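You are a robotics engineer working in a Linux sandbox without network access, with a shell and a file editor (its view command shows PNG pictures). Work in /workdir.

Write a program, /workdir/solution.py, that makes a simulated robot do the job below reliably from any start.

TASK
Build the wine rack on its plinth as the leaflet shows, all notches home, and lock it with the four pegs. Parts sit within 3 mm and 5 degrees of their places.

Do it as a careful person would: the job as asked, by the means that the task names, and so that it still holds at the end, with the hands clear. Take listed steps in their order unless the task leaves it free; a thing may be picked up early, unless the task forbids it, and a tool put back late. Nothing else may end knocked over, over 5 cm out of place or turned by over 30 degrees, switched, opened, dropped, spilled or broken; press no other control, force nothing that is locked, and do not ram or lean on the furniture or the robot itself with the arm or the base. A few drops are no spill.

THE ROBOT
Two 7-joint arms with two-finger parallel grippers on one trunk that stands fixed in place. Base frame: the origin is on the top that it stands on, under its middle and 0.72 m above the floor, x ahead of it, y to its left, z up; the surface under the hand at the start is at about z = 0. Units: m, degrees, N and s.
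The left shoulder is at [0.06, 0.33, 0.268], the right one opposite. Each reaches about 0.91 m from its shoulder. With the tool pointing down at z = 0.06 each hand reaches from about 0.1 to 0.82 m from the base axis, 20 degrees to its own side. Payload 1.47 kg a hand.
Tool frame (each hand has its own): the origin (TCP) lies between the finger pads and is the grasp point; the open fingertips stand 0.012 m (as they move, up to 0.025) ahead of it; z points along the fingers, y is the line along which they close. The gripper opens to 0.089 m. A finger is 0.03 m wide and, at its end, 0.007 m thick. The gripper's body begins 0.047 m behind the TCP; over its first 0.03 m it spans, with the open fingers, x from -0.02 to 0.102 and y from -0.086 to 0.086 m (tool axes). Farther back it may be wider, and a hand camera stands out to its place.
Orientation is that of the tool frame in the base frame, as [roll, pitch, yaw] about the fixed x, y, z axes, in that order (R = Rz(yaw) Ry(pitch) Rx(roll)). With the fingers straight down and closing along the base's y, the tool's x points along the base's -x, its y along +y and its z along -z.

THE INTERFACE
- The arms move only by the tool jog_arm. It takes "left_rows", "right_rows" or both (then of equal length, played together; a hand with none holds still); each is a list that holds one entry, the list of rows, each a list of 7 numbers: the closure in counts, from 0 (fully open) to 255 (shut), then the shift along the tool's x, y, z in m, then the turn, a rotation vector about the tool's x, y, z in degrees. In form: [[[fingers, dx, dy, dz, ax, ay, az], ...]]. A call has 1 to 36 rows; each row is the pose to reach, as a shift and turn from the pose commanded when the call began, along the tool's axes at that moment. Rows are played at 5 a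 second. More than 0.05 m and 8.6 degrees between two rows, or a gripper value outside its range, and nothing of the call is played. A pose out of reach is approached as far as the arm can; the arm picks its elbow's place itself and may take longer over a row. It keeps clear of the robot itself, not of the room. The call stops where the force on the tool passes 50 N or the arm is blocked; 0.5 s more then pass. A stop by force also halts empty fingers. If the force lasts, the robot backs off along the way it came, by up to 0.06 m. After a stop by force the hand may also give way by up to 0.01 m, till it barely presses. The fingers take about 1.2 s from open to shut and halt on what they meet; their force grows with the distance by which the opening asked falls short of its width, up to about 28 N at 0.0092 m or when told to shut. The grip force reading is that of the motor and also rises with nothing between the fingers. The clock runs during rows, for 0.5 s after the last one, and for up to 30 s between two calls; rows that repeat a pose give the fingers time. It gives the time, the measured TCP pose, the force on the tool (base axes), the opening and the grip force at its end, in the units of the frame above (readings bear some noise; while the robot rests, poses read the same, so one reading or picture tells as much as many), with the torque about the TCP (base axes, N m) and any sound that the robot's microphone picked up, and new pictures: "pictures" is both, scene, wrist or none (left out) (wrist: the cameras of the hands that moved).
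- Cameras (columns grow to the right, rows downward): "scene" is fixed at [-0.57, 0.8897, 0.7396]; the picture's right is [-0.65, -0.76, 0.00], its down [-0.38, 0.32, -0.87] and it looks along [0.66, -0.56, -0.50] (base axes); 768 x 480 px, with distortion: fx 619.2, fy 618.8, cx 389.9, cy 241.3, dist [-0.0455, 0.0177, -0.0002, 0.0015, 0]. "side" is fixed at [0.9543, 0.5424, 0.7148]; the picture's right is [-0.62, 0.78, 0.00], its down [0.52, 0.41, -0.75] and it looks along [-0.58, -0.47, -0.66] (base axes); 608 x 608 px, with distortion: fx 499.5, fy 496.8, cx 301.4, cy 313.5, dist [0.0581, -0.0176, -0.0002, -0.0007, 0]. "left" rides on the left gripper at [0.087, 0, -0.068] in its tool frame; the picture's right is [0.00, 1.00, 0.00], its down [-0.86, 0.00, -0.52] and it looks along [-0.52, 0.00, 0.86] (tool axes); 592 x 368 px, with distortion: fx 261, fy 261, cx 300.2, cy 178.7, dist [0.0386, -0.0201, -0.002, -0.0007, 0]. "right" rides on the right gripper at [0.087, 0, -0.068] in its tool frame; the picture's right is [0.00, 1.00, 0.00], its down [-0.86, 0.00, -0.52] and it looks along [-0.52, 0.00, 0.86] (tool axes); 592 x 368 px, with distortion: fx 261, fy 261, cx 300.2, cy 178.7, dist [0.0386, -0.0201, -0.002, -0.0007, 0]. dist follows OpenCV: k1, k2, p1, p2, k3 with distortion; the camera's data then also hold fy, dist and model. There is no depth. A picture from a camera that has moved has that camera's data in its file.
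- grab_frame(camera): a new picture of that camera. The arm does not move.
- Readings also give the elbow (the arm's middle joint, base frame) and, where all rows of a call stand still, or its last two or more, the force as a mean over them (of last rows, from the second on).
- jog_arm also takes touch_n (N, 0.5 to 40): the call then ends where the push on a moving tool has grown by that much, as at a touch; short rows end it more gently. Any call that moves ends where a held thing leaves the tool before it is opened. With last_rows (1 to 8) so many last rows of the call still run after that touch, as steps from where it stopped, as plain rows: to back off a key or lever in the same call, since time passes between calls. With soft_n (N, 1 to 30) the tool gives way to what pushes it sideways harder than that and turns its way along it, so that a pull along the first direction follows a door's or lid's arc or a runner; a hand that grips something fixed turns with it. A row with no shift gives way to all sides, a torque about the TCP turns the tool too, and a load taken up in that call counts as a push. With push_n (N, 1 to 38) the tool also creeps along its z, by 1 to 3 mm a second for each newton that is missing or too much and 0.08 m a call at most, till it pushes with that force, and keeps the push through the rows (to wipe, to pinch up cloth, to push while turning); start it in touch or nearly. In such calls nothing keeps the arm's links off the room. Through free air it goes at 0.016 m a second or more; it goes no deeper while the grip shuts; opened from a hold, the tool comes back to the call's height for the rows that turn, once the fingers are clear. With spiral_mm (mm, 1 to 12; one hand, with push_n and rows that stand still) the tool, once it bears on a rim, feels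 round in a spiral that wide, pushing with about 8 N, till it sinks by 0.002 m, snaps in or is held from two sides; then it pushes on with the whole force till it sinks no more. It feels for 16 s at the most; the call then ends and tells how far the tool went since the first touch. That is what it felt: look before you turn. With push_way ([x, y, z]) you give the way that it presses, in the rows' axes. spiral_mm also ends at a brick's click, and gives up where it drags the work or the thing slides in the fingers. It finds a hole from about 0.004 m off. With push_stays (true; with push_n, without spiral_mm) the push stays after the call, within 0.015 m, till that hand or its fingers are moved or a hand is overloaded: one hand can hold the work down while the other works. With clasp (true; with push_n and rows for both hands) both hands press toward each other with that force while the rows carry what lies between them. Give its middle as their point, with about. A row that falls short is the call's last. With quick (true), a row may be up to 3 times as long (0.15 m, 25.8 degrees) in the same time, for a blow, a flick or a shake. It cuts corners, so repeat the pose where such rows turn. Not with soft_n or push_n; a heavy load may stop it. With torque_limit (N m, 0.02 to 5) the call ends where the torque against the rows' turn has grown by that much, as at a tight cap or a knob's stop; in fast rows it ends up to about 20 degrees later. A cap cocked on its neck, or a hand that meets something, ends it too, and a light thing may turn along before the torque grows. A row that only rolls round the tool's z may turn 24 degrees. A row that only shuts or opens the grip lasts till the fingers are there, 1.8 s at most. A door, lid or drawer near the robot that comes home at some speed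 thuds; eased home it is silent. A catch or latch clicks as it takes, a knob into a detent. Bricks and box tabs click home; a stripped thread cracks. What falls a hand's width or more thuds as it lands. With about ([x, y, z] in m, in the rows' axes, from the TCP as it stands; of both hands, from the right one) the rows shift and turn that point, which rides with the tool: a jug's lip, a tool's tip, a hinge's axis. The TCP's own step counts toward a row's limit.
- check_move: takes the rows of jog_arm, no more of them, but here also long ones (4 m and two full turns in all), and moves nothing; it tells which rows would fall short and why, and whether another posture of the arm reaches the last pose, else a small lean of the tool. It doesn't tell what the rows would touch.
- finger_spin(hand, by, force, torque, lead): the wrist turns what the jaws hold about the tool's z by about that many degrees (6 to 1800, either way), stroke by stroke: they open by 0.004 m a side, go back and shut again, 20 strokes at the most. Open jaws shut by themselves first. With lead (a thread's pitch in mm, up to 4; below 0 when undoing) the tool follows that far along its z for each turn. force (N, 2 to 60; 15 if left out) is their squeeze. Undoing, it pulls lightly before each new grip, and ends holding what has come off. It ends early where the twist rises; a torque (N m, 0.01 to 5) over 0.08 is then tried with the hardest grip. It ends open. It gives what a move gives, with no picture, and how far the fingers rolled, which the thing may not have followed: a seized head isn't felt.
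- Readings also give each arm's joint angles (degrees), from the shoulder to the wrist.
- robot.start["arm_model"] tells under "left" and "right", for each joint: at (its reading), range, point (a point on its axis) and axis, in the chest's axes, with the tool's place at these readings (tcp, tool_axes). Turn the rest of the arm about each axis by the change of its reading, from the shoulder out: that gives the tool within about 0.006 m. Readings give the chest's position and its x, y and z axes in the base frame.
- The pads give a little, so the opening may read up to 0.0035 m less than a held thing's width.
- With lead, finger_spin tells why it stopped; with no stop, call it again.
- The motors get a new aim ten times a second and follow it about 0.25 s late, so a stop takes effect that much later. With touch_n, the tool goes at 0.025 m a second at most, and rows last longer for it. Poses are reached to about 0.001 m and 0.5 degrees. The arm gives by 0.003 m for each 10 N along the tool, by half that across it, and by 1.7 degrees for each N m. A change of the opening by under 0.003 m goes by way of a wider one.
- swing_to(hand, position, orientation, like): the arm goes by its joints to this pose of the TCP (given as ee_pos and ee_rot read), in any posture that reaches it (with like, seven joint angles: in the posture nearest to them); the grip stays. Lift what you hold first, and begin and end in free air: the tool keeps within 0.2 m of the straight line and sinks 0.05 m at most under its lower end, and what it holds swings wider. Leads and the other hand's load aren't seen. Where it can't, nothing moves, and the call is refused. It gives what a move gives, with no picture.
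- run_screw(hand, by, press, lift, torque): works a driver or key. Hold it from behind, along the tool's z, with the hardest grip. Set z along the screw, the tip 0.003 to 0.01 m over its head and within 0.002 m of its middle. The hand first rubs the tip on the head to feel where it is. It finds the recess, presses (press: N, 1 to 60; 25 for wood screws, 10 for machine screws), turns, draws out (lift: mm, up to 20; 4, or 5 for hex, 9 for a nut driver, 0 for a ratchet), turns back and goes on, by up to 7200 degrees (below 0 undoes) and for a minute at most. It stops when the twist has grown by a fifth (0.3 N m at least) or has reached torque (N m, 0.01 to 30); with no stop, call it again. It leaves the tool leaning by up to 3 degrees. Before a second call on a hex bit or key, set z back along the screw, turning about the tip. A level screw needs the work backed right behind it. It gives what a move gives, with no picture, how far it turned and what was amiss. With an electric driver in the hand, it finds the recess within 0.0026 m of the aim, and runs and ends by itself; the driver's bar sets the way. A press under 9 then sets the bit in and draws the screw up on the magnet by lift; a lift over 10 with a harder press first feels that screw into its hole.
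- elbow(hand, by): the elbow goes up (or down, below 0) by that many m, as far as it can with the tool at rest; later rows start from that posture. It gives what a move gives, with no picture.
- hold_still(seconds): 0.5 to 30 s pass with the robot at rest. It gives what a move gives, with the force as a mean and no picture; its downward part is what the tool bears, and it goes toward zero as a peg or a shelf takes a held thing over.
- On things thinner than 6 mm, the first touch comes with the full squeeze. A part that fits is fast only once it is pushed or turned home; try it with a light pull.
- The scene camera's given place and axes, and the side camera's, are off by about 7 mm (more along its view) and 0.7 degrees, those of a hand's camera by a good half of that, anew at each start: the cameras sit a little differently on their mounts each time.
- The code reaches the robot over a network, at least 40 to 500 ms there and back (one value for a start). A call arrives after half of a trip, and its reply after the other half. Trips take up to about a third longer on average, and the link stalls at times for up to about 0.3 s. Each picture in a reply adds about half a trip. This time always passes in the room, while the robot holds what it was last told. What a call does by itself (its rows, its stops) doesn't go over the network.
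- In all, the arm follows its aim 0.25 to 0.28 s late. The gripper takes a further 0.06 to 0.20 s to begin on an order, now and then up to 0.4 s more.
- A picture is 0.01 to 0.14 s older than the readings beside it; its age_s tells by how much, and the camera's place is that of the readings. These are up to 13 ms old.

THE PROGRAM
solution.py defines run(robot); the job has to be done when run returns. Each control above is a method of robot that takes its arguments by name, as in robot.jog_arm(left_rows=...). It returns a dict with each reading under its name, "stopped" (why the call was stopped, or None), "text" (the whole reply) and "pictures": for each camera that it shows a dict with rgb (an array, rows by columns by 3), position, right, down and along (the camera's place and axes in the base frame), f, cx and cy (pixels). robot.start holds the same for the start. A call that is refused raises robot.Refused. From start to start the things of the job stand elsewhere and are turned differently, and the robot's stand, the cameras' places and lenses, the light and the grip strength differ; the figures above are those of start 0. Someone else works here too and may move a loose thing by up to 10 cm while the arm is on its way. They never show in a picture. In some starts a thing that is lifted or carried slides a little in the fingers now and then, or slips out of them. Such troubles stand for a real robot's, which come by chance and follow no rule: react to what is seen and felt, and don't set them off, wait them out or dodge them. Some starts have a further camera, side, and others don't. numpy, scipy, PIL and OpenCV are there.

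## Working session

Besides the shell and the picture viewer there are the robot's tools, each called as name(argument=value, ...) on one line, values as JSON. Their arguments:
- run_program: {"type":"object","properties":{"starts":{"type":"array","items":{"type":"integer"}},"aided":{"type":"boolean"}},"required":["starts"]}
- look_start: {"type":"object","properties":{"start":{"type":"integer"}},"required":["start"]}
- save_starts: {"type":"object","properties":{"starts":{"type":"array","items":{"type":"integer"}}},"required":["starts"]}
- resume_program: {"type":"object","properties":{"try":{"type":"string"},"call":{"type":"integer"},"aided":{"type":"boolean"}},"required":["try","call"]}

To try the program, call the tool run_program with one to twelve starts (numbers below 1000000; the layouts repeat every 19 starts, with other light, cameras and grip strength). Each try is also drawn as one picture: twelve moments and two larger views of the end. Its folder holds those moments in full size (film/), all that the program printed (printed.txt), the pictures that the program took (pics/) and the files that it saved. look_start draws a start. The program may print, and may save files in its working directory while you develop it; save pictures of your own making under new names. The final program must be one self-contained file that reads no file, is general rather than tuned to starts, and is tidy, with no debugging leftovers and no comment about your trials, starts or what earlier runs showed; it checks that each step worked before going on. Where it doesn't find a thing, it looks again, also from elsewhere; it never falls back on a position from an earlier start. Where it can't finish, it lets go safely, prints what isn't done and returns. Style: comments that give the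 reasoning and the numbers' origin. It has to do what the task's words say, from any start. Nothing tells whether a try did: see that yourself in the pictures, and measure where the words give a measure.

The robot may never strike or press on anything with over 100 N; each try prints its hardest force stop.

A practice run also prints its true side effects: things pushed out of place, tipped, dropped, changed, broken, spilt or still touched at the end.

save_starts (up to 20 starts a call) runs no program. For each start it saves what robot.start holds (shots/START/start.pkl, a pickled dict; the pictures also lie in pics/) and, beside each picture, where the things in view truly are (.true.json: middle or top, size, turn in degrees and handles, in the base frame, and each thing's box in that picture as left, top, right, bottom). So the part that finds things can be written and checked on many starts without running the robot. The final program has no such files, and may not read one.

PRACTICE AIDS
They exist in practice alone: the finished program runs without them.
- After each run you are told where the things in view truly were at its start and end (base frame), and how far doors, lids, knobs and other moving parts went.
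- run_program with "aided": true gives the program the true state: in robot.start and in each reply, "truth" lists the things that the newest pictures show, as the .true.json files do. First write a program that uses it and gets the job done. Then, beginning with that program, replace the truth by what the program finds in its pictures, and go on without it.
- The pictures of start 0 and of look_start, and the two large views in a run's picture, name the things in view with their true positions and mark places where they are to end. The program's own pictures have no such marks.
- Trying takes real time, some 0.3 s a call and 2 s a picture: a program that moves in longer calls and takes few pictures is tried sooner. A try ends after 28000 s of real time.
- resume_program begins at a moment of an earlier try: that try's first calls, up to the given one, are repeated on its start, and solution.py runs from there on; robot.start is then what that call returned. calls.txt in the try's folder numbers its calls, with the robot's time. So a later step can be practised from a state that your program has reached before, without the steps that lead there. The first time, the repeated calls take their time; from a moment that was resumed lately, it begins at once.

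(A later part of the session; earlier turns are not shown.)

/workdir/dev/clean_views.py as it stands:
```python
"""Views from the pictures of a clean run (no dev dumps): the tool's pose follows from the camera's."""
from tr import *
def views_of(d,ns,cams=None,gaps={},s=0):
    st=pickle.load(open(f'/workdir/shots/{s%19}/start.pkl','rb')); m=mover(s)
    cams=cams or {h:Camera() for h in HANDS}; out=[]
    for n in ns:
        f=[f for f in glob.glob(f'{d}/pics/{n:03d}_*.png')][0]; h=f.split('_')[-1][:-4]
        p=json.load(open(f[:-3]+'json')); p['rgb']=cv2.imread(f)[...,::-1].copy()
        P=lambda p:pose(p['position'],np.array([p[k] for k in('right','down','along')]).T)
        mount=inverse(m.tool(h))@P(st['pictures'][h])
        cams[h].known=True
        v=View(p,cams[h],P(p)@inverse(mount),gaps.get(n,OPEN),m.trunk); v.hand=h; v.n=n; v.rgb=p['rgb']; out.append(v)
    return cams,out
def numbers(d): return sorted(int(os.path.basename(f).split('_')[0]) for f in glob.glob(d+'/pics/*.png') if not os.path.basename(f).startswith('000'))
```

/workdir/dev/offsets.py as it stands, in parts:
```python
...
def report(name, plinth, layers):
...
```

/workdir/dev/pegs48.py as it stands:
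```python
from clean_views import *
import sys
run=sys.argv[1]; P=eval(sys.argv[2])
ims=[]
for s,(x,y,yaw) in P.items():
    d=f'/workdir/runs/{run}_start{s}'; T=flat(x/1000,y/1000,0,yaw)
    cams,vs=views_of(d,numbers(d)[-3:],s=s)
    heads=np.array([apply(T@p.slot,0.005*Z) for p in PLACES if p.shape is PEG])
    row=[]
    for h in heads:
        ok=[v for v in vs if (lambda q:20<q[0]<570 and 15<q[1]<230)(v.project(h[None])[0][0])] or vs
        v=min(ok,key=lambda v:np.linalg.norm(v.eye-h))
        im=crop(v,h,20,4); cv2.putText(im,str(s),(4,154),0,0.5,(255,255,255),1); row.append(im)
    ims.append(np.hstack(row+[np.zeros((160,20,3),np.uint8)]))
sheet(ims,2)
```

```bash
cd /workdir; grep -v "self.note" src/70_plan.py | grep -n '#\|"""' | cut -c1-150; grep -n -i "start [0-9]\|trial\|earlier\|layout\|batch\|debug\|todo\|tested\| runs\b" solution.py
```

```text
3:# ---------------------------------------------------------------- how to take a thing and where to put it
5:# `before` and `after` are the tool's pose in the thing's frame before and after the fingers have shut: a thing that
6:# is gripped askew turns into line with the pads. `gap` is the opening to come with, `width` that on the thing.
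8:# `approach` and `lift` are postures; `moves` are the stages of the lift, as changes of pose in the base frame.
12:PAD = 0.015  # half a finger's width
13:# How high over a part's lower side the fingertips stay: over the table, and for a runner over its 7 mm groove.
23:    """Grips from above on a standing part, the best first.
26:    for which there is little room between the lugs of a holder (`raised`)."""
34:        tips = max(TIP_HEIGHT[shape], top - 0.033, 0.003 + (opening / 2 + 0.007) * abs(sind(roll)))  # pads: 37 mm long
36:        if top - tips < 0.011:  # too little of the pads would bear
47:    """Grips for when the usual ones find no room: on a part that leans or lies, or beside the partition."""
52:        """The fingers come `inward` at a point of the surface, till their lowest corner is at `depth`."""
65:            for depth, spare in itertools.product((0.026, 0.016, 0.009), (0.014, 0.006)):  # across the thickness
68:            if shape is not PANEL and abs(x) < half - 0.035:  # across the height; a pad's edges meet a scallop 3 mm up
73:        for depth in (0.026, 0.012):  # across the thickness, from an end
77:            # A finger goes into a notch, and the two pinch the lug between that and the part's end.
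89:    """Grips across a peg's head.
93:    on the head's two rims. That is firm enough to carry the peg to a better place."""
116:    """Grips with any bit of the pads' ends, to fetch a peg that has rolled against something: on the head's rims,
117:    on the shaft, or on the head's two faces, over the shaft. The pads' lowest corner stays 2 mm over the table."""
120:    # Each: where along the axis, how far over it, the width there, and the least and most skew of the pads.
139:    """How far the middle of a peg's head lies beyond the edges of the pads, for the tool's pose in the peg's frame."""
145:    """The usual grips for a thing as it lies or stands, the best first."""
153:    """Whether the fingers close along a part rather than across it."""
158:    """Whether a hold (the tool's pose in the thing's frame) will do for building in, and not just for carrying."""
161:    # From farther out, the arm's half degree moves a rail's far notch by over 2 mm. A lug bears only the lightest part.
166:    """Whether the hand is over a thing when that is put down as it should rest."""
171:    """Whether a part does something other than stand on the table or in a holder."""
176:    """Moves that lever a part up at a point, about its far lower corner.
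179:    part's end, 24 mm past the notch, meets the table 6 mm below and prises it off."""
186:HOVER = 0.028  # over the first touch: the room kept on the way, and a little more
190:    """How a thing rests on the table: a part stands, a peg lies on the rim of its head and on its tip."""
195:    """Finds grips and postures for taking a thing and putting it somewhere."""
199:        self.caught = {}  # parts that held on when lifted, and the end by which to take them next
202:        """Postures for tool poses close to things, or None if the arm doesn't reach or the hand doesn't fit.
204:        All balls are grown by about a quarter, which leaves 1 mm at the pads and 14 mm at the arm."""
207:        if np.linalg.norm(wrists - arm.shoulder, axis=1).max() > 0.72:  # 0.645 of arm and 0.076 of the wrist's crank
222:        """Postures from a grip's pose back along the fingers into free air, or None."""
232:        """Comes in along the fingers, levers the thing up if need be, and lifts till it is clear of its neighbours."""
244:        around = [body] + [b for b in self.all(BLOCK) if body.shape is PEG]  # a peg may stand in a hole of the block
260:        """Comes straight down from `above`, opens and leaves along the fingers."""
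274:        """The puts at several places, or turns of one, those with the least contorted arm first."""
283:        """All ways to take one of some things, the best grips first. With under 5 mm to spare, a grip costs more."""
288:            balls, tools = balls[:, balls[0, :, 3] < 0.008], body.pose @ [grip.before for grip in grips]  # the fingers
298:        """The easiest pick of one of the things with which one of the targets can be reached, or None."""
313:        """Free places on the table for a thing to wait, the handiest first. Each is a list of its turns there."""
317:        awkward = np.maximum(abs(reach - 0.46) - 0.14, 0)  # from 0.32 to 0.60 m a hand can take any turn
320:        merit += np.maximum(0.16 - from_rack, 0)  # the finished rack is as tall as the hand and wrist are long
321:        if body.shape is PEG:  # it may roll in a circle 0.13 m wide, and no hand can get it from beside the partition
336:        """One of some holds (hand, pose in it), a pose on the table that is `useful`, and the put there; or None."""
352:        """Where in the air the other hand can take a part from this one by a usual grip, or None.
354:        Gives the postures with which this hand then backs off, the other's grip, and its postures on the way in."""
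365:        # Low down and off the rack, so that nothing comes to harm should the part fall.
373:                tilt = min(tilts, key=lambda t: max((t @ hold)[2, 2], (t @ grip.after)[2, 2]))  # both hands point down
393:    """The pose in which a thing is let go to rest at `where`: 2 mm higher, or as much as keeps the pads off the table.
395:    A peg may be turned about its axis at will, so that turn is taken with which it falls least from an upright hand."""
405:    """How awkward a posture is: elbow stretched or folded, forearm rolled, wrist straight, last joint near its end."""
338:    """x runs along the rails. The grooves are 15 x 181 mm."""
```

run_program(starts=[143,144,145,146,147,148,149,150,151,152,153,154])

```text
start 143: the program ran to its end; ended at 1260 s after 768 calls; force stops 0; side effects: none; picture: runs/049_start143/film.png
truly, at the start (base frame, m): rack plinth middle [0.534, -0.142, 0.011], turned 177.0 degrees; notched runner middle [0.171, -0.263, 0.015], turned -1.0 degrees; notched runner middle [0.258, -0.465, 0.021], turned -90.0 degrees; scalloped rail middle [0.224, 0.24, 0.028], turned -90.0 degrees; scalloped rail middle [0.266, 0.24, 0.028], turned -90.0 degrees; side panel middle [0.469, -0.387, 0.059], turned 0.0 degrees; side panel middle [0.469, -0.439, 0.059], turned 0.0 degrees; scalloped rail middle [0.308, 0.24, 0.028], turned -90.0 degrees; scalloped rail middle [0.35, 0.24, 0.028], turned -90.0 degrees; side panel middle [0.469, -0.491, 0.059], turned 0.0 degrees; side panel middle [0.469, -0.543, 0.059], turned 0.0 degrees; scalloped rail middle [0.392, 0.24, 0.028], turned -90.0 degrees; scalloped rail middle [0.434, 0.24, 0.028], turned -90.0 degrees; dark top bar middle [0.3, -0.465, 0.023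], turned -90.0 degrees; dark top bar middle [0.342, -0.465, 0.023], turned -90.0 degrees; locking peg middle [0.153, 0.208, 0.007], turned -34.0 degrees
truly, at the end (base frame, m): rack plinth middle [0.535, -0.142, 0.011], turned 177.0 degrees; notched runner middle [0.683, -0.151, 0.028], turned -93.0 degrees; notched runner middle [0.387, -0.133, 0.028], turned 87.0 degrees; scalloped rail middle [0.532, -0.207, 0.26], turned 177.0 degrees; scalloped rail middle [0.54, -0.077, 0.26], turned 177.0 degrees; side panel middle [0.388, -0.133, 0.098], turned 87.0 degrees; side panel middle [0.683, -0.15, 0.098], turned 87.0 degrees; scalloped rail middle [0.532, -0.206, 0.152], turned 177.0 degrees; scalloped rail middle [0.54, -0.077, 0.152], turned 177.0 degrees; side panel middle [0.684, -0.15, 0.206], turned 87.0 degrees; side panel middle [0.388, -0.134, 0.206], turned -93.0 degrees; scalloped rail middle [0.532, -0.207, 0.044], turned -3.0 degrees; scalloped rail middle [0.539, -0.077, 0.044], turned -3.0 degrees; dark top bar middle [0.684, -0.151, 0.278], turned -93.0 degrees; dark top bar middle [0.388, -0.134, 0.278], turned 87.0 degrees; locking peg middle [0.68, -0.215, 0.282], turned 44.0 degrees
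Setback: the top bar at (0.685, -0.149, 0.278) is not where it was
The rack is built and pegged.

start 144: the program ran to its end; ended at 1092 s after 654 calls; force stops 0; side effects: none; picture: runs/049_start144/film.png
truly, at the start (base frame, m): rack plinth middle [0.427, 0.157, 0.011], turned 6.0 degrees; notched runner middle [0.684, 0.465, 0.021], turned 90.0 degrees; notched runner middle [0.642, 0.465, 0.021], turned 90.0 degrees; scalloped rail middle [0.676, -0.24, 0.028], turned 90.0 degrees; scalloped rail middle [0.634, -0.24, 0.028], turned 90.0 degrees; side panel middle [0.431, 0.387, 0.059], turned 180.0 degrees; side panel middle [0.431, 0.439, 0.059], turned 180.0 degrees; scalloped rail middle [0.854, -0.196, 0.022], turned -84.0 degrees; scalloped rail middle [0.55, -0.24, 0.028], turned 90.0 degrees; side panel middle [0.431, 0.491, 0.059], turned 180.0 degrees; side panel middle [0.431, 0.543, 0.059], turned 180.0 degrees; scalloped rail middle [0.413, -0.303, 0.022], turned 96.0 degrees; scalloped rail middle [0.466, -0.24, 0.028], turned 90.0 degrees; dark top bar middle [0.776, 0.265, 0.017], turned 84.0 degrees; dark top bar middle [0.422, 0.645, 0.017], turned 138.0 degrees; locking peg middle [0.715, 0.122, 0.007], turned 17.0 degrees
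truly, at the end (base frame, m): rack plinth middle [0.427, 0.157, 0.011], turned 6.0 degrees; notched runner middle [0.574, 0.173, 0.028], turned 96.0 degrees; notched runner middle [0.279, 0.142, 0.028], turned 96.0 degrees; scalloped rail middle [0.419, 0.222, 0.152], turned -174.0 degrees; scalloped rail middle [0.433, 0.093, 0.26], turned 6.0 degrees; side panel middle [0.279, 0.142, 0.098], turned 96.0 degrees; side panel middle [0.279, 0.142, 0.206], turned 96.0 degrees; scalloped rail middle [0.419, 0.222, 0.26], turned 6.0 degrees; scalloped rail middle [0.433, 0.093, 0.152], turned 6.0 degrees; side panel middle [0.573, 0.173, 0.206], turned 96.0 degrees; side panel middle [0.573, 0.173, 0.098], turned 96.0 degrees; scalloped rail middle [0.419, 0.222, 0.044], turned -174.0 degrees; scalloped rail middle [0.433, 0.093, 0.044], turned 6.0 degrees; dark top bar middle [0.574, 0.172, 0.278], turned -84.0 degrees; dark top bar middle [0.279, 0.141, 0.278], turned 96.0 degrees; locking peg middle [0.285, 0.077, 0.282], turned -67.0 degrees
The rack is built and pegged.

start 145: the program ran to its end; ended at 1417 s after 894 calls; force stops 0; side effects: none; picture: runs/049_start145/film.png
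truly, at the start (base frame, m): rack plinth middle [0.542, 0.134, 0.011], turned 88.0 degrees; notched runner middle [0.684, 0.465, 0.021], turned 90.0 degrees; notched runner middle [0.539, 0.622, 0.015], turned 24.0 degrees; scalloped rail middle [0.676, -0.24, 0.028], turned 90.0 degrees; scalloped rail middle [0.634, -0.24, 0.028], turned 90.0 degrees; side panel middle [0.431, 0.387, 0.059], turned 180.0 degrees; side panel middle [0.431, 0.439, 0.059], turned 180.0 degrees; scalloped rail middle [0.807, -0.045, 0.022], turned -84.0 degrees; scalloped rail middle [0.55, -0.24, 0.028], turned 90.0 degrees; side panel middle [0.431, 0.491, 0.059], turned 180.0 degrees; side panel middle [0.431, 0.543, 0.059], turned 180.0 degrees; scalloped rail middle [0.508, -0.24, 0.028], turned 90.0 degrees; scalloped rail middle [0.466, -0.24, 0.028], turned 90.0 degrees; dark top bar middle [0.6, 0.465, 0.023], turned 90.0 degrees; dark top bar middle [0.774, 0.488, 0.017], turned -76.0 degrees; locking peg middle [0.708, 0.166, 0.025], turned 73.0 degrees
truly, at the end (base frame, m): rack plinth middle [0.542, 0.134, 0.011], turned 88.0 degrees; notched runner middle [0.548, 0.282, 0.028], turned -2.0 degrees; notched runner middle [0.537, -0.014, 0.028], turned -2.0 degrees; scalloped rail middle [0.478, 0.135, 0.152], turned 88.0 degrees; scalloped rail middle [0.478, 0.136, 0.044], turned 88.0 degrees; side panel middle [0.537, -0.015, 0.098], turned 178.0 degrees; side panel middle [0.538, -0.015, 0.206], turned 178.0 degrees; scalloped rail middle [0.608, 0.131, 0.26], turned -92.0 degrees; scalloped rail middle [0.478, 0.135, 0.26], turned -92.0 degrees; side panel middle [0.548, 0.281, 0.206], turned 178.0 degrees; side panel middle [0.548, 0.281, 0.098], turned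 178.0 degrees; scalloped rail middle [0.608, 0.131, 0.152], turned 88.0 degrees; scalloped rail middle [0.608, 0.131, 0.044], turned -92.0 degrees; dark top bar middle [0.547, 0.281, 0.278], turned -2.0 degrees; dark top bar middle [0.538, -0.015, 0.278], turned -2.0 degrees; locking peg middle [0.547, 0.175, 0.028], turned -161.0 degrees
Setback: the peg at (0.478, 0.062, 0.096) slipped out of the left hand
Setback: not found: peg
Setback: no way to bring a peg to its place
Setback: not found: peg
Setback: no way to bring a peg to its place
Stopped: not found: peg
Not built in: 1 x peg

start 146: the program ran to its end; ended at 1300 s after 817 calls; force stops 0; side effects: none; picture: runs/049_start146/film.png
truly, at the start (base frame, m): rack plinth middle [0.399, 0.133, 0.011], turned -89.0 degrees; notched runner middle [0.216, -0.165, 0.021], turned -90.0 degrees; notched runner middle [0.127, -0.154, 0.015], turned 118.0 degrees; scalloped rail middle [0.224, 0.54, 0.028], turned -90.0 degrees; scalloped rail middle [0.068, 0.603, 0.022], turned -102.0 degrees; side panel middle [0.469, -0.087, 0.059], turned 0.0 degrees; side panel middle [0.469, -0.139, 0.059], turned 0.0 degrees; scalloped rail middle [0.308, 0.54, 0.028], turned -90.0 degrees; scalloped rail middle [0.35, 0.54, 0.028], turned -90.0 degrees; side panel middle [0.469, -0.191, 0.059], turned 0.0 degrees; side panel middle [0.469, -0.243, 0.059], turned 0.0 degrees; scalloped rail middle [0.392, 0.54, 0.028], turned -90.0 degrees; scalloped rail middle [0.486, 0.512, 0.022], turned 93.0 degrees; dark top bar middle [0.3, -0.165, 0.023], turned -90.0 degrees; dark top bar middle [0.354, -0.337, 0.017], turned 179.0 degrees; locking peg middle [0.11, -0.02, 0.007], turned 121.0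 degrees
truly, at the end (base frame, m): rack plinth middle [0.399, 0.133, 0.011], turned -89.0 degrees; notched runner middle [0.398, 0.281, 0.028], turned 1.0 degrees; notched runner middle [0.402, -0.015, 0.028], turned -179.0 degrees; scalloped rail middle [0.465, 0.134, 0.26], turned -89.0 degrees; scalloped rail middle [0.335, 0.132, 0.26], turned 91.0 degrees; side panel middle [0.398, 0.281, 0.206], turned -179.0 degrees; side panel middle [0.399, 0.281, 0.098], turned 1.0 degrees; scalloped rail middle [0.336, 0.132, 0.152], turned -89.0 degrees; scalloped rail middle [0.466, 0.134, 0.152], turned 91.0 degrees; side panel middle [0.403, -0.015, 0.206], turned -179.0 degrees; side panel middle [0.402, -0.015, 0.098], turned 1.0 degrees; scalloped rail middle [0.335, 0.132, 0.044], turned -89.0 degrees; scalloped rail middle [0.465, 0.134, 0.044], turned -89.0 degrees; dark top bar middle [0.402, -0.015, 0.278], turned 1.0 degrees; dark top bar middle [0.397, 0.28, 0.278], turned -179.0 degrees; locking peg middle [0.462, 0.281, 0.282], turned -138.0 degrees
Setback: the side panel at (0.485, -0.084, 0.141) slipped out of the left hand
Setback: the rail at (0.224, 0.539, 0.072) slipped out of the left hand
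The rack is built and pegged.

start 147: the program ran to its end; ended at 1045 s after 700 calls; force stops 0; side effects: none; picture: runs/049_start147/film.png
truly, at the start (base frame, m): rack plinth middle [0.404, 0.146, 0.011], turned 25.0 degrees; notched runner middle [0.684, 0.465, 0.021], turned 90.0 degrees; notched runner middle [0.642, 0.465, 0.021], turned 90.0 degrees; scalloped rail middle [0.676, -0.24, 0.028], turned 90.0 degrees; scalloped rail middle [0.634, -0.24, 0.028], turned 90.0 degrees; side panel middle [0.431, 0.387, 0.059], turned 180.0 degrees; side panel middle [0.431, 0.439, 0.059], turned 180.0 degrees; scalloped rail middle [0.592, -0.24, 0.028], turned 90.0 degrees; scalloped rail middle [0.415, -0.228, 0.022], turned -94.0 degrees; side panel middle [0.431, 0.491, 0.059], turned 180.0 degrees; side panel middle [0.431, 0.543, 0.059], turned 180.0 degrees; scalloped rail middle [0.508, -0.24, 0.028], turned 90.0 degrees; scalloped rail middle [0.466, -0.24, 0.028], turned 90.0 degrees; dark top bar middle [0.8, 0.375, 0.017], turned -149.0 degrees; dark top bar middle [0.823, 0.214, 0.017], turned 164.0 degrees; locking peg middle [0.675, 0.022, 0.007], turned -29.0 degrees
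truly, at the end (base frame, m): rack plinth middle [0.404, 0.146, 0.011], turned 25.0 degrees; notched runner middle [0.269, 0.085, 0.028], turned -65.0 degrees; notched runner middle [0.538, 0.209, 0.028], turned 115.0 degrees; scalloped rail middle [0.43, 0.088, 0.152], turned 25.0 degrees; scalloped rail middle [0.43, 0.087, 0.26], turned 25.0 degrees; side panel middle [0.538, 0.209, 0.098], turned -65.0 degrees; side panel middle [0.269, 0.085, 0.206], turned 115.0 degrees; scalloped rail middle [0.376, 0.206, 0.26], turned -155.0 degrees; scalloped rail middle [0.376, 0.206, 0.044], turned -155.0 degrees; side panel middle [0.538, 0.208, 0.206], turned 115.0 degrees; side panel middle [0.269, 0.085, 0.098], turned 115.0 degrees; scalloped rail middle [0.376, 0.206, 0.152], turned 25.0 degrees; scalloped rail middle [0.431, 0.088, 0.044], turned 25.0 degrees; dark top bar middle [0.269, 0.085, 0.278], turned 115.0 degrees; dark top bar middle [0.538, 0.208, 0.278], turned -65.0 degrees; locking peg middle [0.296, 0.026, 0.282], turned -111.0 degrees
Setback: no free way for the right arm
The rack is built and pegged.

start 148: the program ran to its end; ended at 1420 s after 783 calls; force stops 0; side effects: none; picture: runs/049_start148/film.png
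truly, at the start (base frame, m): rack plinth middle [0.508, -0.204, 0.011], turned -1.0 degrees; notched runner middle [0.058, -0.193, 0.015], turned 166.0 degrees; notched runner middle [0.324, -0.631, 0.015], turned -9.0 degrees; scalloped rail middle [0.224, 0.24, 0.028], turned -90.0 degrees; scalloped rail middle [0.266, 0.24, 0.028], turned -90.0 degrees; side panel middle [0.469, -0.387, 0.059], turned 0.0 degrees; side panel middle [0.469, -0.439, 0.059], turned 0.0 degrees; scalloped rail middle [0.308, 0.24, 0.028], turned -90.0 degrees; scalloped rail middle [0.35, 0.24, 0.028], turned -90.0 degrees; side panel middle [0.469, -0.491, 0.059], turned 0.0 degrees; side panel middle [0.469, -0.543, 0.059], turned 0.0 degrees; scalloped rail middle [0.392, 0.24, 0.028], turned -90.0 degrees; scalloped rail middle [0.475, 0.094, 0.022], turned -90.0 degrees; dark top bar middle [0.3, -0.465, 0.023], turned -90.0 degrees; dark top bar middle [0.281, -0.146, 0.017], turned -75.0 degrees; locking peg middle [0.132, -0.122, 0.007], turned -152.0 degrees
truly, at the end (base frame, m): rack plinth middle [0.508, -0.204, 0.011], turned -1.0 degrees; notched runner middle [0.656, -0.206, 0.028], turned -91.0 degrees; notched runner middle [0.361, -0.201, 0.028], turned 89.0 degrees; scalloped rail middle [0.51, -0.138, 0.26], turned 179.0 degrees; scalloped rail middle [0.507, -0.268, 0.152], turned 179.0 degrees; side panel middle [0.361, -0.2, 0.206], turned 89.0 degrees; side panel middle [0.361, -0.2, 0.098], turned 89.0 degrees; scalloped rail middle [0.51, -0.138, 0.152], turned 179.0 degrees; scalloped rail middle [0.508, -0.268, 0.044], turned 179.0 degrees; side panel middle [0.657, -0.206, 0.206], turned -91.0 degrees; side panel middle [0.657, -0.206, 0.098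], turned -91.0 degrees; scalloped rail middle [0.51, -0.138, 0.044], turned -1.0 degrees; scalloped rail middle [0.508, -0.268, 0.26], turned -1.0 degrees; dark top bar middle [0.361, -0.201, 0.278], turned -91.0 degrees; dark top bar middle [0.656, -0.207, 0.278], turned 89.0 degrees; locking peg middle [0.362, -0.136, 0.282], turned -46.0 degrees
Setback: the top bar at (0.391, -0.386, 0.200) slipped out of the right hand
Setback: the right arm did not get to its posture: None
The rack is built and pegged.

start 149: the program ran to its end; ended at 1213 s after 775 calls; force stops 0; side effects: none; picture: runs/049_start149/film.png
truly, at the start (base frame, m): rack plinth middle [0.536, 0.15, 0.011], turned 90.0 degrees; notched runner middle [0.761, 0.445, 0.019], turned -4.0 degrees; notched runner middle [0.711, 0.491, 0.02], turned 9.0 degrees; scalloped rail middle [0.676, -0.24, 0.028], turned 90.0 degrees; scalloped rail middle [0.634, -0.24, 0.028], turned 90.0 degrees; side panel middle [0.431, 0.387, 0.059], turned 180.0 degrees; side panel middle [0.431, 0.439, 0.059], turned 180.0 degrees; scalloped rail middle [0.592, -0.24, 0.028], turned 90.0 degrees; scalloped rail middle [0.55, -0.24, 0.028], turned 90.0 degrees; side panel middle [0.431, 0.491, 0.059], turned 180.0 degrees; side panel middle [0.431, 0.543, 0.059], turned 180.0 degrees; scalloped rail middle [0.508, -0.24, 0.028], turned 90.0 degrees; scalloped rail middle [0.801, -0.281, 0.022], turned -114.0 degrees; dark top bar middle [0.6, 0.465, 0.023], turned 90.0 degrees; dark top bar middle [0.804, 0.234, 0.017], turned -87.0 degrees; locking peg middle [0.851, 0.037, 0.007], turned -114.0 degrees
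truly, at the end (base frame, m): rack plinth middle [0.536, 0.15, 0.011], turned 90.0 degrees; notched runner middle [0.537, 0.297, 0.028], turned 0.0 degrees; notched runner middle [0.536, 0.001, 0.028], turned 0.0 degrees; scalloped rail middle [0.472, 0.149, 0.152], turned 90.0 degrees; scalloped rail middle [0.472, 0.149, 0.26], turned -90.0 degrees; side panel middle [0.537, 0.001, 0.098], turned -180.0 degrees; side panel middle [0.537, 0.297, 0.206], turned -180.0 degrees; scalloped rail middle [0.602, 0.149, 0.152], turned -90.0 degrees; scalloped rail middle [0.602, 0.149, 0.044], turned -90.0 degrees; side panel middle [0.537, 0.001, 0.206], turned -180.0 degrees; side panel middle [0.537, 0.297, 0.098], turned -180.0 degrees; scalloped rail middle [0.472, 0.149, 0.044], turned -90.0 degrees; scalloped rail middle [0.602, 0.149, 0.26], turned -90.0 degrees; dark top bar middle [0.537, 0.297, 0.278], turned -180.0 degrees; dark top bar middle [0.537, 0.001, 0.278], turned 0.0 degrees; locking peg middle [0.472, 0.001, 0.282], turned 40.0 degrees
The rack is built and pegged.

start 150: the program ran to its end; ended at 1395 s after 875 calls; force stops 0; side effects: none; picture: runs/049_start150/film.png
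truly, at the start (base frame, m): rack plinth middle [0.513, -0.281, 0.011], turned 157.0 degrees; notched runner middle [0.216, -0.565, 0.021], turned -90.0 degrees; notched runner middle [0.142, -0.537, 0.015], turned -80.0 degrees; scalloped rail middle [0.224, 0.14, 0.028], turned -90.0 degrees; scalloped rail middle [0.266, 0.14, 0.028], turned -90.0 degrees; side panel middle [0.469, -0.487, 0.059], turned 0.0 degrees; side panel middle [0.469, -0.539, 0.059], turned 0.0 degrees; scalloped rail middle [0.308, 0.14, 0.028], turned -90.0 degrees; scalloped rail middle [0.35, 0.14, 0.028], turned -90.0 degrees; side panel middle [0.469, -0.591, 0.059], turned 0.0 degrees; side panel middle [0.469, -0.643, 0.059], turned 0.0 degrees; scalloped rail middle [0.392, 0.14, 0.028], turned -90.0 degrees; scalloped rail middle [0.434, 0.14, 0.028], turned -90.0 degrees; dark top bar middle [0.3, -0.565, 0.023], turned -90.0 degrees; dark top bar middle [0.611, -0.695, 0.017], turned -6.0 degrees; locking peg middle [0.165, -0.314, 0.007], turned 44.0 degrees
truly, at the end (base frame, m): rack plinth middle [0.513, -0.281, 0.011], turned 157.0 degrees; notched runner middle [0.649, -0.34, 0.028], turned -114.0 degrees; notched runner middle [0.377, -0.222, 0.028], turned 67.0 degrees; scalloped rail middle [0.488, -0.34, 0.152], turned 156.0 degrees; scalloped rail middle [0.488, -0.34, 0.26], turned 156.0 degrees; side panel middle [0.649, -0.339, 0.098], turned 66.0 degrees; side panel middle [0.65, -0.34, 0.206], turned 67.0 degrees; scalloped rail middle [0.54, -0.221, 0.26], turned -24.0 degrees; scalloped rail middle [0.54, -0.221, 0.152], turned -24.0 degrees; side panel middle [0.378, -0.221, 0.206], turned 66.0 degrees; side panel middle [0.378, -0.221, 0.098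], turned -114.0 degrees; scalloped rail middle [0.487, -0.34, 0.044], turned -24.0 degrees; scalloped rail middle [0.539, -0.221, 0.044], turned -23.0 degrees; dark top bar middle [0.649, -0.34, 0.278], turned -114.0 degrees; dark top bar middle [0.378, -0.222, 0.278], turned -114.0 degrees; locking peg middle [0.404, -0.162, 0.282], turned 55.0 degrees
Setback: the runner does not go in
The rack is built and pegged.

start 151: the program ran to its end; ended at 1076 s after 670 calls; force stops 0; side effects: none; picture: runs/049_start151/film.png
truly, at the start (base frame, m): rack plinth middle [0.443, -0.165, 0.011], turned -168.0 degrees; notched runner middle [0.839, 0.154, 0.015], turned 135.0 degrees; notched runner middle [0.692, 0.115, 0.021], turned 90.0 degrees; scalloped rail middle [0.726, -0.59, 0.028], turned 90.0 degrees; scalloped rail middle [0.684, -0.59, 0.028], turned 90.0 degrees; side panel middle [0.481, 0.037, 0.059], turned 180.0 degrees; side panel middle [0.481, 0.089, 0.059], turned 180.0 degrees; scalloped rail middle [0.642, -0.59, 0.028], turned 90.0 degrees; scalloped rail middle [0.872, -0.462, 0.022], turned -111.0 degrees; side panel middle [0.481, 0.141, 0.059], turned 180.0 degrees; side panel middle [0.481, 0.193, 0.059], turned 180.0 degrees; scalloped rail middle [0.558, -0.59, 0.028], turned 90.0 degrees; scalloped rail middle [0.476, -0.568, 0.022], turned 94.0 degrees; dark top bar middle [0.65, 0.115, 0.023], turned 90.0 degrees; dark top bar middle [0.615, 0.26, 0.017], turned 160.0 degrees; locking peg middle [0.685, -0.062, 0.007], turned 33.0 degrees
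truly, at the end (base frame, m): rack plinth middle [0.443, -0.165, 0.011], turned -168.0 degrees; notched runner middle [0.298, -0.195, 0.028], turned -78.0 degrees; notched runner middle [0.588, -0.135, 0.028], turned 102.0 degrees; scalloped rail middle [0.429, -0.101, 0.152], turned 12.0 degrees; scalloped rail middle [0.456, -0.228, 0.152], turned 12.0 degrees; side panel middle [0.298, -0.195, 0.098], turned -78.0 degrees; side panel middle [0.298, -0.195, 0.206], turned -78.0 degrees; scalloped rail middle [0.456, -0.228, 0.26], turned 12.0 degrees; scalloped rail middle [0.43, -0.101, 0.26], turned -168.0 degrees; side panel middle [0.587, -0.135, 0.206], turned -78.0 degrees; side panel middle [0.588, -0.135, 0.098], turned -78.0 degrees; scalloped rail middle [0.43, -0.101, 0.044], turned 12.0 degrees; scalloped rail middle [0.456, -0.229, 0.044], turned 12.0 degrees; dark top bar middle [0.298, -0.194, 0.278], turned -78.0 degrees; dark top bar middle [0.588, -0.135, 0.278], turned -78.0 degrees; locking peg middle [0.6, -0.199, 0.282], turned -154.0 degrees
The rack is built and pegged.

start 152: the program ran to its end; ended at 981 s after 656 calls; force stops 0; side effects: none; picture: runs/049_start152/film.png
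truly, at the start (base frame, m): rack plinth middle [0.38, -0.03, 0.011], turned -90.0 degrees; notched runner middle [0.057, -0.163, 0.015], turned -91.0 degrees; notched runner middle [0.332, -0.564, 0.015], turned 158.0 degrees; scalloped rail middle [0.18, 0.304, 0.022], turned -89.0 degrees; scalloped rail middle [0.266, 0.34, 0.028], turned -90.0 degrees; side panel middle [0.469, -0.287, 0.059], turned 0.0 degrees; side panel middle [0.469, -0.339, 0.059], turned 0.0 degrees; scalloped rail middle [0.308, 0.34, 0.028], turned -90.0 degrees; scalloped rail middle [0.35, 0.34, 0.028], turned -90.0 degrees; side panel middle [0.469, -0.391, 0.059], turned 0.0 degrees; side panel middle [0.469, -0.443, 0.059], turned 0.0 degrees; scalloped rail middle [0.392, 0.34, 0.028], turned -90.0 degrees; scalloped rail middle [0.434, 0.34, 0.028], turned -90.0 degrees; dark top bar middle [0.3, -0.365, 0.023], turned -90.0 degrees; dark top bar middle [0.342, -0.365, 0.023], turned -90.0 degrees; locking peg middle [0.089, 0.177, 0.007], turned 160.0 degrees
truly, at the end (base frame, m): rack plinth middle [0.38, -0.03, 0.011], turned -90.0 degrees; notched runner middle [0.38, -0.178, 0.028], turned 0.0 degrees; notched runner middle [0.379, 0.118, 0.028], turned -180.0 degrees; scalloped rail middle [0.315, -0.029, 0.26], turned -90.0 degrees; scalloped rail middle [0.445, -0.029, 0.152], turned 90.0 degrees; side panel middle [0.38, 0.119, 0.206], turned -180.0 degrees; side panel middle [0.381, -0.177, 0.206], turned 0.0 degrees; scalloped rail middle [0.315, -0.03, 0.152], turned -90.0 degrees; scalloped rail middle [0.445, -0.029, 0.044], turned -90.0 degrees; side panel middle [0.38, -0.177, 0.098], turned 0.0 degrees; side panel middle [0.379, 0.119, 0.098], turned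 0.0 degrees; scalloped rail middle [0.315, -0.03, 0.044], turned -90.0 degrees; scalloped rail middle [0.445, -0.029, 0.26], turned 90.0 degrees; dark top bar middle [0.38, -0.177, 0.278], turned 0.0 degrees; dark top bar middle [0.379, 0.119, 0.278], turned -180.0 degrees; locking peg middle [0.446, -0.177, 0.282], turned -160.0 degrees
Setback: no free way for the right arm
The rack is built and pegged.

start 153: the program ran to its end; ended at 1018 s after 648 calls; force stops 0; side effects: none; picture: runs/049_start153/film.png
truly, at the start (base frame, m): rack plinth middle [0.415, 0.192, 0.011], turned -14.0 degrees; notched runner middle [0.73, 0.398, 0.015], turned 91.0 degrees; notched runner middle [0.545, 0.62, 0.015], turned 173.0 degrees; scalloped rail middle [0.676, -0.24, 0.028], turned 90.0 degrees; scalloped rail middle [0.804, -0.172, 0.022], turned -109.0 degrees; side panel middle [0.431, 0.387, 0.059], turned 180.0 degrees; side panel middle [0.431, 0.439, 0.059], turned 180.0 degrees; scalloped rail middle [0.592, -0.24, 0.028], turned 90.0 degrees; scalloped rail middle [0.55, -0.24, 0.028], turned 90.0 degrees; side panel middle [0.431, 0.491, 0.059], turned 180.0 degrees; side panel middle [0.431, 0.543, 0.059], turned 180.0 degrees; scalloped rail middle [0.508, -0.24, 0.028], turned 90.0 degrees; scalloped rail middle [0.466, -0.24, 0.028], turned 90.0 degrees; dark top bar middle [0.6, 0.465, 0.023], turned 90.0 degrees; dark top bar middle [0.826, 0.239, 0.017], turned -105.0 degrees; locking peg middle [0.393, -0.01, 0.007], turned 137.0 degrees
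truly, at the end (base frame, m): rack plinth middle [0.415, 0.192, 0.011], turned -14.0 degrees; notched runner middle [0.558, 0.156, 0.028], turned 76.0 degrees; notched runner middle [0.272, 0.228, 0.028], turned 76.0 degrees; scalloped rail middle [0.399, 0.129, 0.26], turned 166.0 degrees; scalloped rail middle [0.432, 0.255, 0.26], turned 166.0 degrees; side panel middle [0.559, 0.155, 0.098], turned -104.0 degrees; side panel middle [0.272, 0.228, 0.206], turned -104.0 degrees; scalloped rail middle [0.399, 0.129, 0.152], turned 166.0 degrees; scalloped rail middle [0.432, 0.255, 0.152], turned 166.0 degrees; side panel middle [0.272, 0.228, 0.098], turned 76.0 degrees; side panel middle [0.559, 0.156, 0.206], turned -104.0 degrees; scalloped rail middle [0.399, 0.129, 0.044], turned -14.0 degrees; scalloped rail middle [0.431, 0.255, 0.044], turned -14.0 degrees; dark top bar middle [0.272, 0.228, 0.278], turned -105.0 degrees; dark top bar middle [0.559, 0.156, 0.278], turned 75.0 degrees; locking peg middle [0.288, 0.291, 0.282], turned -14.0 degrees
The rack is built and pegged.

start 154: the program ran to its end; ended at 995 s after 670 calls; force stops 0; side effects: none; picture: runs/049_start154/film.png
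truly, at the start (base frame, m): rack plinth middle [0.488, -0.18, 0.011], turned -155.0 degrees; notched runner middle [0.096, -0.549, 0.015], turned 62.0 degrees; notched runner middle [0.153, -0.331, 0.015], turned 100.0 degrees; scalloped rail middle [0.224, 0.24, 0.028], turned -90.0 degrees; scalloped rail middle [0.266, 0.24, 0.028], turned -90.0 degrees; side panel middle [0.469, -0.387, 0.059], turned 0.0 degrees; side panel middle [0.469, -0.439, 0.059], turned 0.0 degrees; scalloped rail middle [0.308, 0.24, 0.028], turned -90.0 degrees; scalloped rail middle [0.35, 0.24, 0.028], turned -90.0 degrees; side panel middle [0.469, -0.491, 0.059], turned 0.0 degrees; side panel middle [0.469, -0.543, 0.059], turned 0.0 degrees; scalloped rail middle [0.392, 0.24, 0.028], turned -90.0 degrees; scalloped rail middle [0.434, 0.24, 0.028], turned -90.0 degrees; dark top bar middle [0.3, -0.465, 0.023], turned -90.0 degrees; dark top bar middle [0.384, -0.663, 0.017], turned -157.0 degrees; locking peg middle [0.157, 0.086, 0.007], turned -17.0 degrees
truly, at the end (base frame, m): rack plinth middle [0.488, -0.18, 0.011], turned -155.0 degrees; notched runner middle [0.622, -0.118, 0.028], turned 115.0 degrees; notched runner middle [0.353, -0.243, 0.028], turned -65.0 degrees; scalloped rail middle [0.461, -0.122, 0.26], turned -155.0 degrees; scalloped rail middle [0.515, -0.24, 0.26], turned -155.0 degrees; side panel middle [0.622, -0.118, 0.098], turned -65.0 degrees; side panel middle [0.622, -0.119, 0.206], turned 115.0 degrees; scalloped rail middle [0.461, -0.122, 0.152], turned -155.0 degrees; scalloped rail middle [0.515, -0.24, 0.152], turned -155.0 degrees; side panel middle [0.353, -0.243, 0.206], turned -65.0 degrees; side panel middle [0.354, -0.243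, 0.098], turned 115.0 degrees; scalloped rail middle [0.515, -0.24, 0.044], turned 25.0 degrees; scalloped rail middle [0.46, -0.122, 0.044], turned -155.0 degrees; dark top bar middle [0.353, -0.242, 0.278], turned -66.0 degrees; dark top bar middle [0.622, -0.119, 0.278], turned 115.0 degrees; locking peg middle [0.326, -0.183, 0.282], turned 9.0 degrees
The rack is built and pegged.
```

```bash
cd /workdir; cd dev; cat > off49.py <<'E'
from offsets import report
D={143:((535,-142),[(683,-151,387,-133),(532,-207,539,-77),(388,-133,683,-150),(532,-206,540,-77),(684,-150,388,-134),(532,-207,540,-77),(684,-151,388,-134)]),
144:((427,157),[(574,173,279,142),(419,222,433,93),(279,142,573,173),(419,222,433,93),(279,142,573,173),(433,93,419,222),(574,172,279,141)]),
146:((399,133),[(398,281,402,-15),(335,132,465,134),(399,281,402,-15),(336,132,466,134),(398,281,403,-15),(465,134,335,132),(402,-15,397,280)]),
147:((404,146),[(269,85,538,209),(376,206,431,88),(538,209,269,85),(430,88,376,206),(269,85,538,208),(430,87,376,206),(269,85,538,208)]),
148:((508,-204),[(656,-206,361,-201),(508,-268,510,-138),(361,-200,657,-206),(507,-268,510,-138),(361,-200,657,-206),(510,-138,508,-268),(361,-201,656,-207)]),
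149:((536,150),[(537,297,536,1),(602,149,472,149),(537,1,537,297),(472,149,602,149),(537,297,537,1),(472,149,602,149),(537,297,537,1)]),
150:((513,-281),[(649,-340,377,-222),(487,-340,539,-221),(649,-339,378,-221),(488,-340,540,-221),(650,-340,378,-221),(488,-340,540,-221),(649,-340,378,-222)]),
151:((443,-165),[(298,-195,588,-135),(430,-101,456,-229),(298,-195,588,-135),(429,-101,456,-228),(298,-195,587,-135),(456,-228,430,-101),(298,-194,588,-135)]),
152:((380,-30),[(380,-178,379,118),(445,-29,315,-30),(380,-177,379,119),(445,-29,315,-30),(380,119,381,-177),(315,-29,445,-29),(380,-177,379,119)]),
153:((415,192),[(558,156,272,228),(399,129,431,255),(559,155,272,228),(399,129,432,255),(272,228,559,156),(399,129,432,255),(272,228,559,156)]),
154:((488,-180),[(622,-118,353,-243),(515,-240,460,-122),(622,-118,354,-243),(461,-122,515,-240),(622,-119,353,-243),(461,-122,515,-240),(353,-242,622,-119)])}
for k,v in D.items(): report(k,*v)
E
python3 off49.py; sed -i 's/numbers(d)\[-3:\]/numbers(d)[-4:]/' pegs48.py; python3 pegs48.py 049 "{143:(535,-142,177),144:(427,157,6),146:(399,133,-89),147:(404,146,25),148:(508,-204,-1),149:(536,150,90),150:(513,-281,157),151:(443,-165,-168),152:(380,-30,-90),153:(415,192,-14),154:(488,-180,-155)}"
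```

```text
143 (+0.0,+0.0) (-0.5,-0.0) (-0.5,-0.5) (-1.0,-0.6) (-1.0,-0.1) (-1.0,-0.1) (-1.0,+0.4) top 1.1 worst part 1.6
144 (+0.4,-0.5) (+0.9,-0.6) (+0.9,-0.6) (+0.9,-0.6) (+0.9,-0.6) (+0.9,-0.6) (+0.5,+0.4) top 0.7 worst part 1.3
146 (+0.0,+1.0) (+0.0,+1.0) (+0.0,+1.5) (+0.0,+2.0) (+0.0,+1.5) (+0.0,+1.0) (+0.5,+0.5) top 0.7 worst part 2.0
147 (-0.0,+1.1) (-0.0,+1.1) (-0.0,+1.1) (-0.5,+1.3) (-0.2,+0.7) (-0.7,+0.9) (-0.2,+0.7) top 0.7 worst part 1.6
148 (-0.5,-0.5) (-1.0,-1.0) (-1.0,-1.0) (-0.5,-1.0) (-1.0,-1.0) (-1.0,-1.0) (-0.5,-0.0) top 0.5 worst part 1.8
149 (+1.0,+0.5) (+1.0,+1.0) (+1.0,+1.0) (+1.0,+1.0) (+1.0,+1.0) (+1.0,+1.0) (+1.0,+1.0) top 1.4 worst part 1.8
150 (+0.0,+0.0) (+0.2,-0.5) (-0.1,-1.1) (-0.7,-0.9) (-0.7,-0.9) (-0.7,-0.9) (-0.5,-0.2) top 0.5 worst part 1.3
151 (+0.0,+0.0) (+0.0,+0.0) (+0.0,+0.0) (-0.4,+0.6) (-0.5,+0.1) (+0.1,+0.5) (+0.1,+0.5) top 0.5 worst part 1.0
152 (+0.0,+0.5) (+0.5,-0.0) (+1.0,+0.5) (+0.5,-0.0) (+1.0,-0.5) (+1.0,-0.0) (+1.0,+0.5) top 1.1 worst part 1.2
153 (+0.0,+0.0) (+0.0,+0.0) (-0.6,+0.4) (-0.5,-0.1) (-0.5,-0.1) (-0.5,-0.1) (-0.5,-0.1) top 0.5 worst part 1.1
154 (+0.7,+0.2) (+0.9,+0.7) (+0.2,+0.5) (+0.4,+0.9) (+0.9,+0.7) (+0.4,+0.9) (+0.7,+0.2) top 0.7 worst part 1.4
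```

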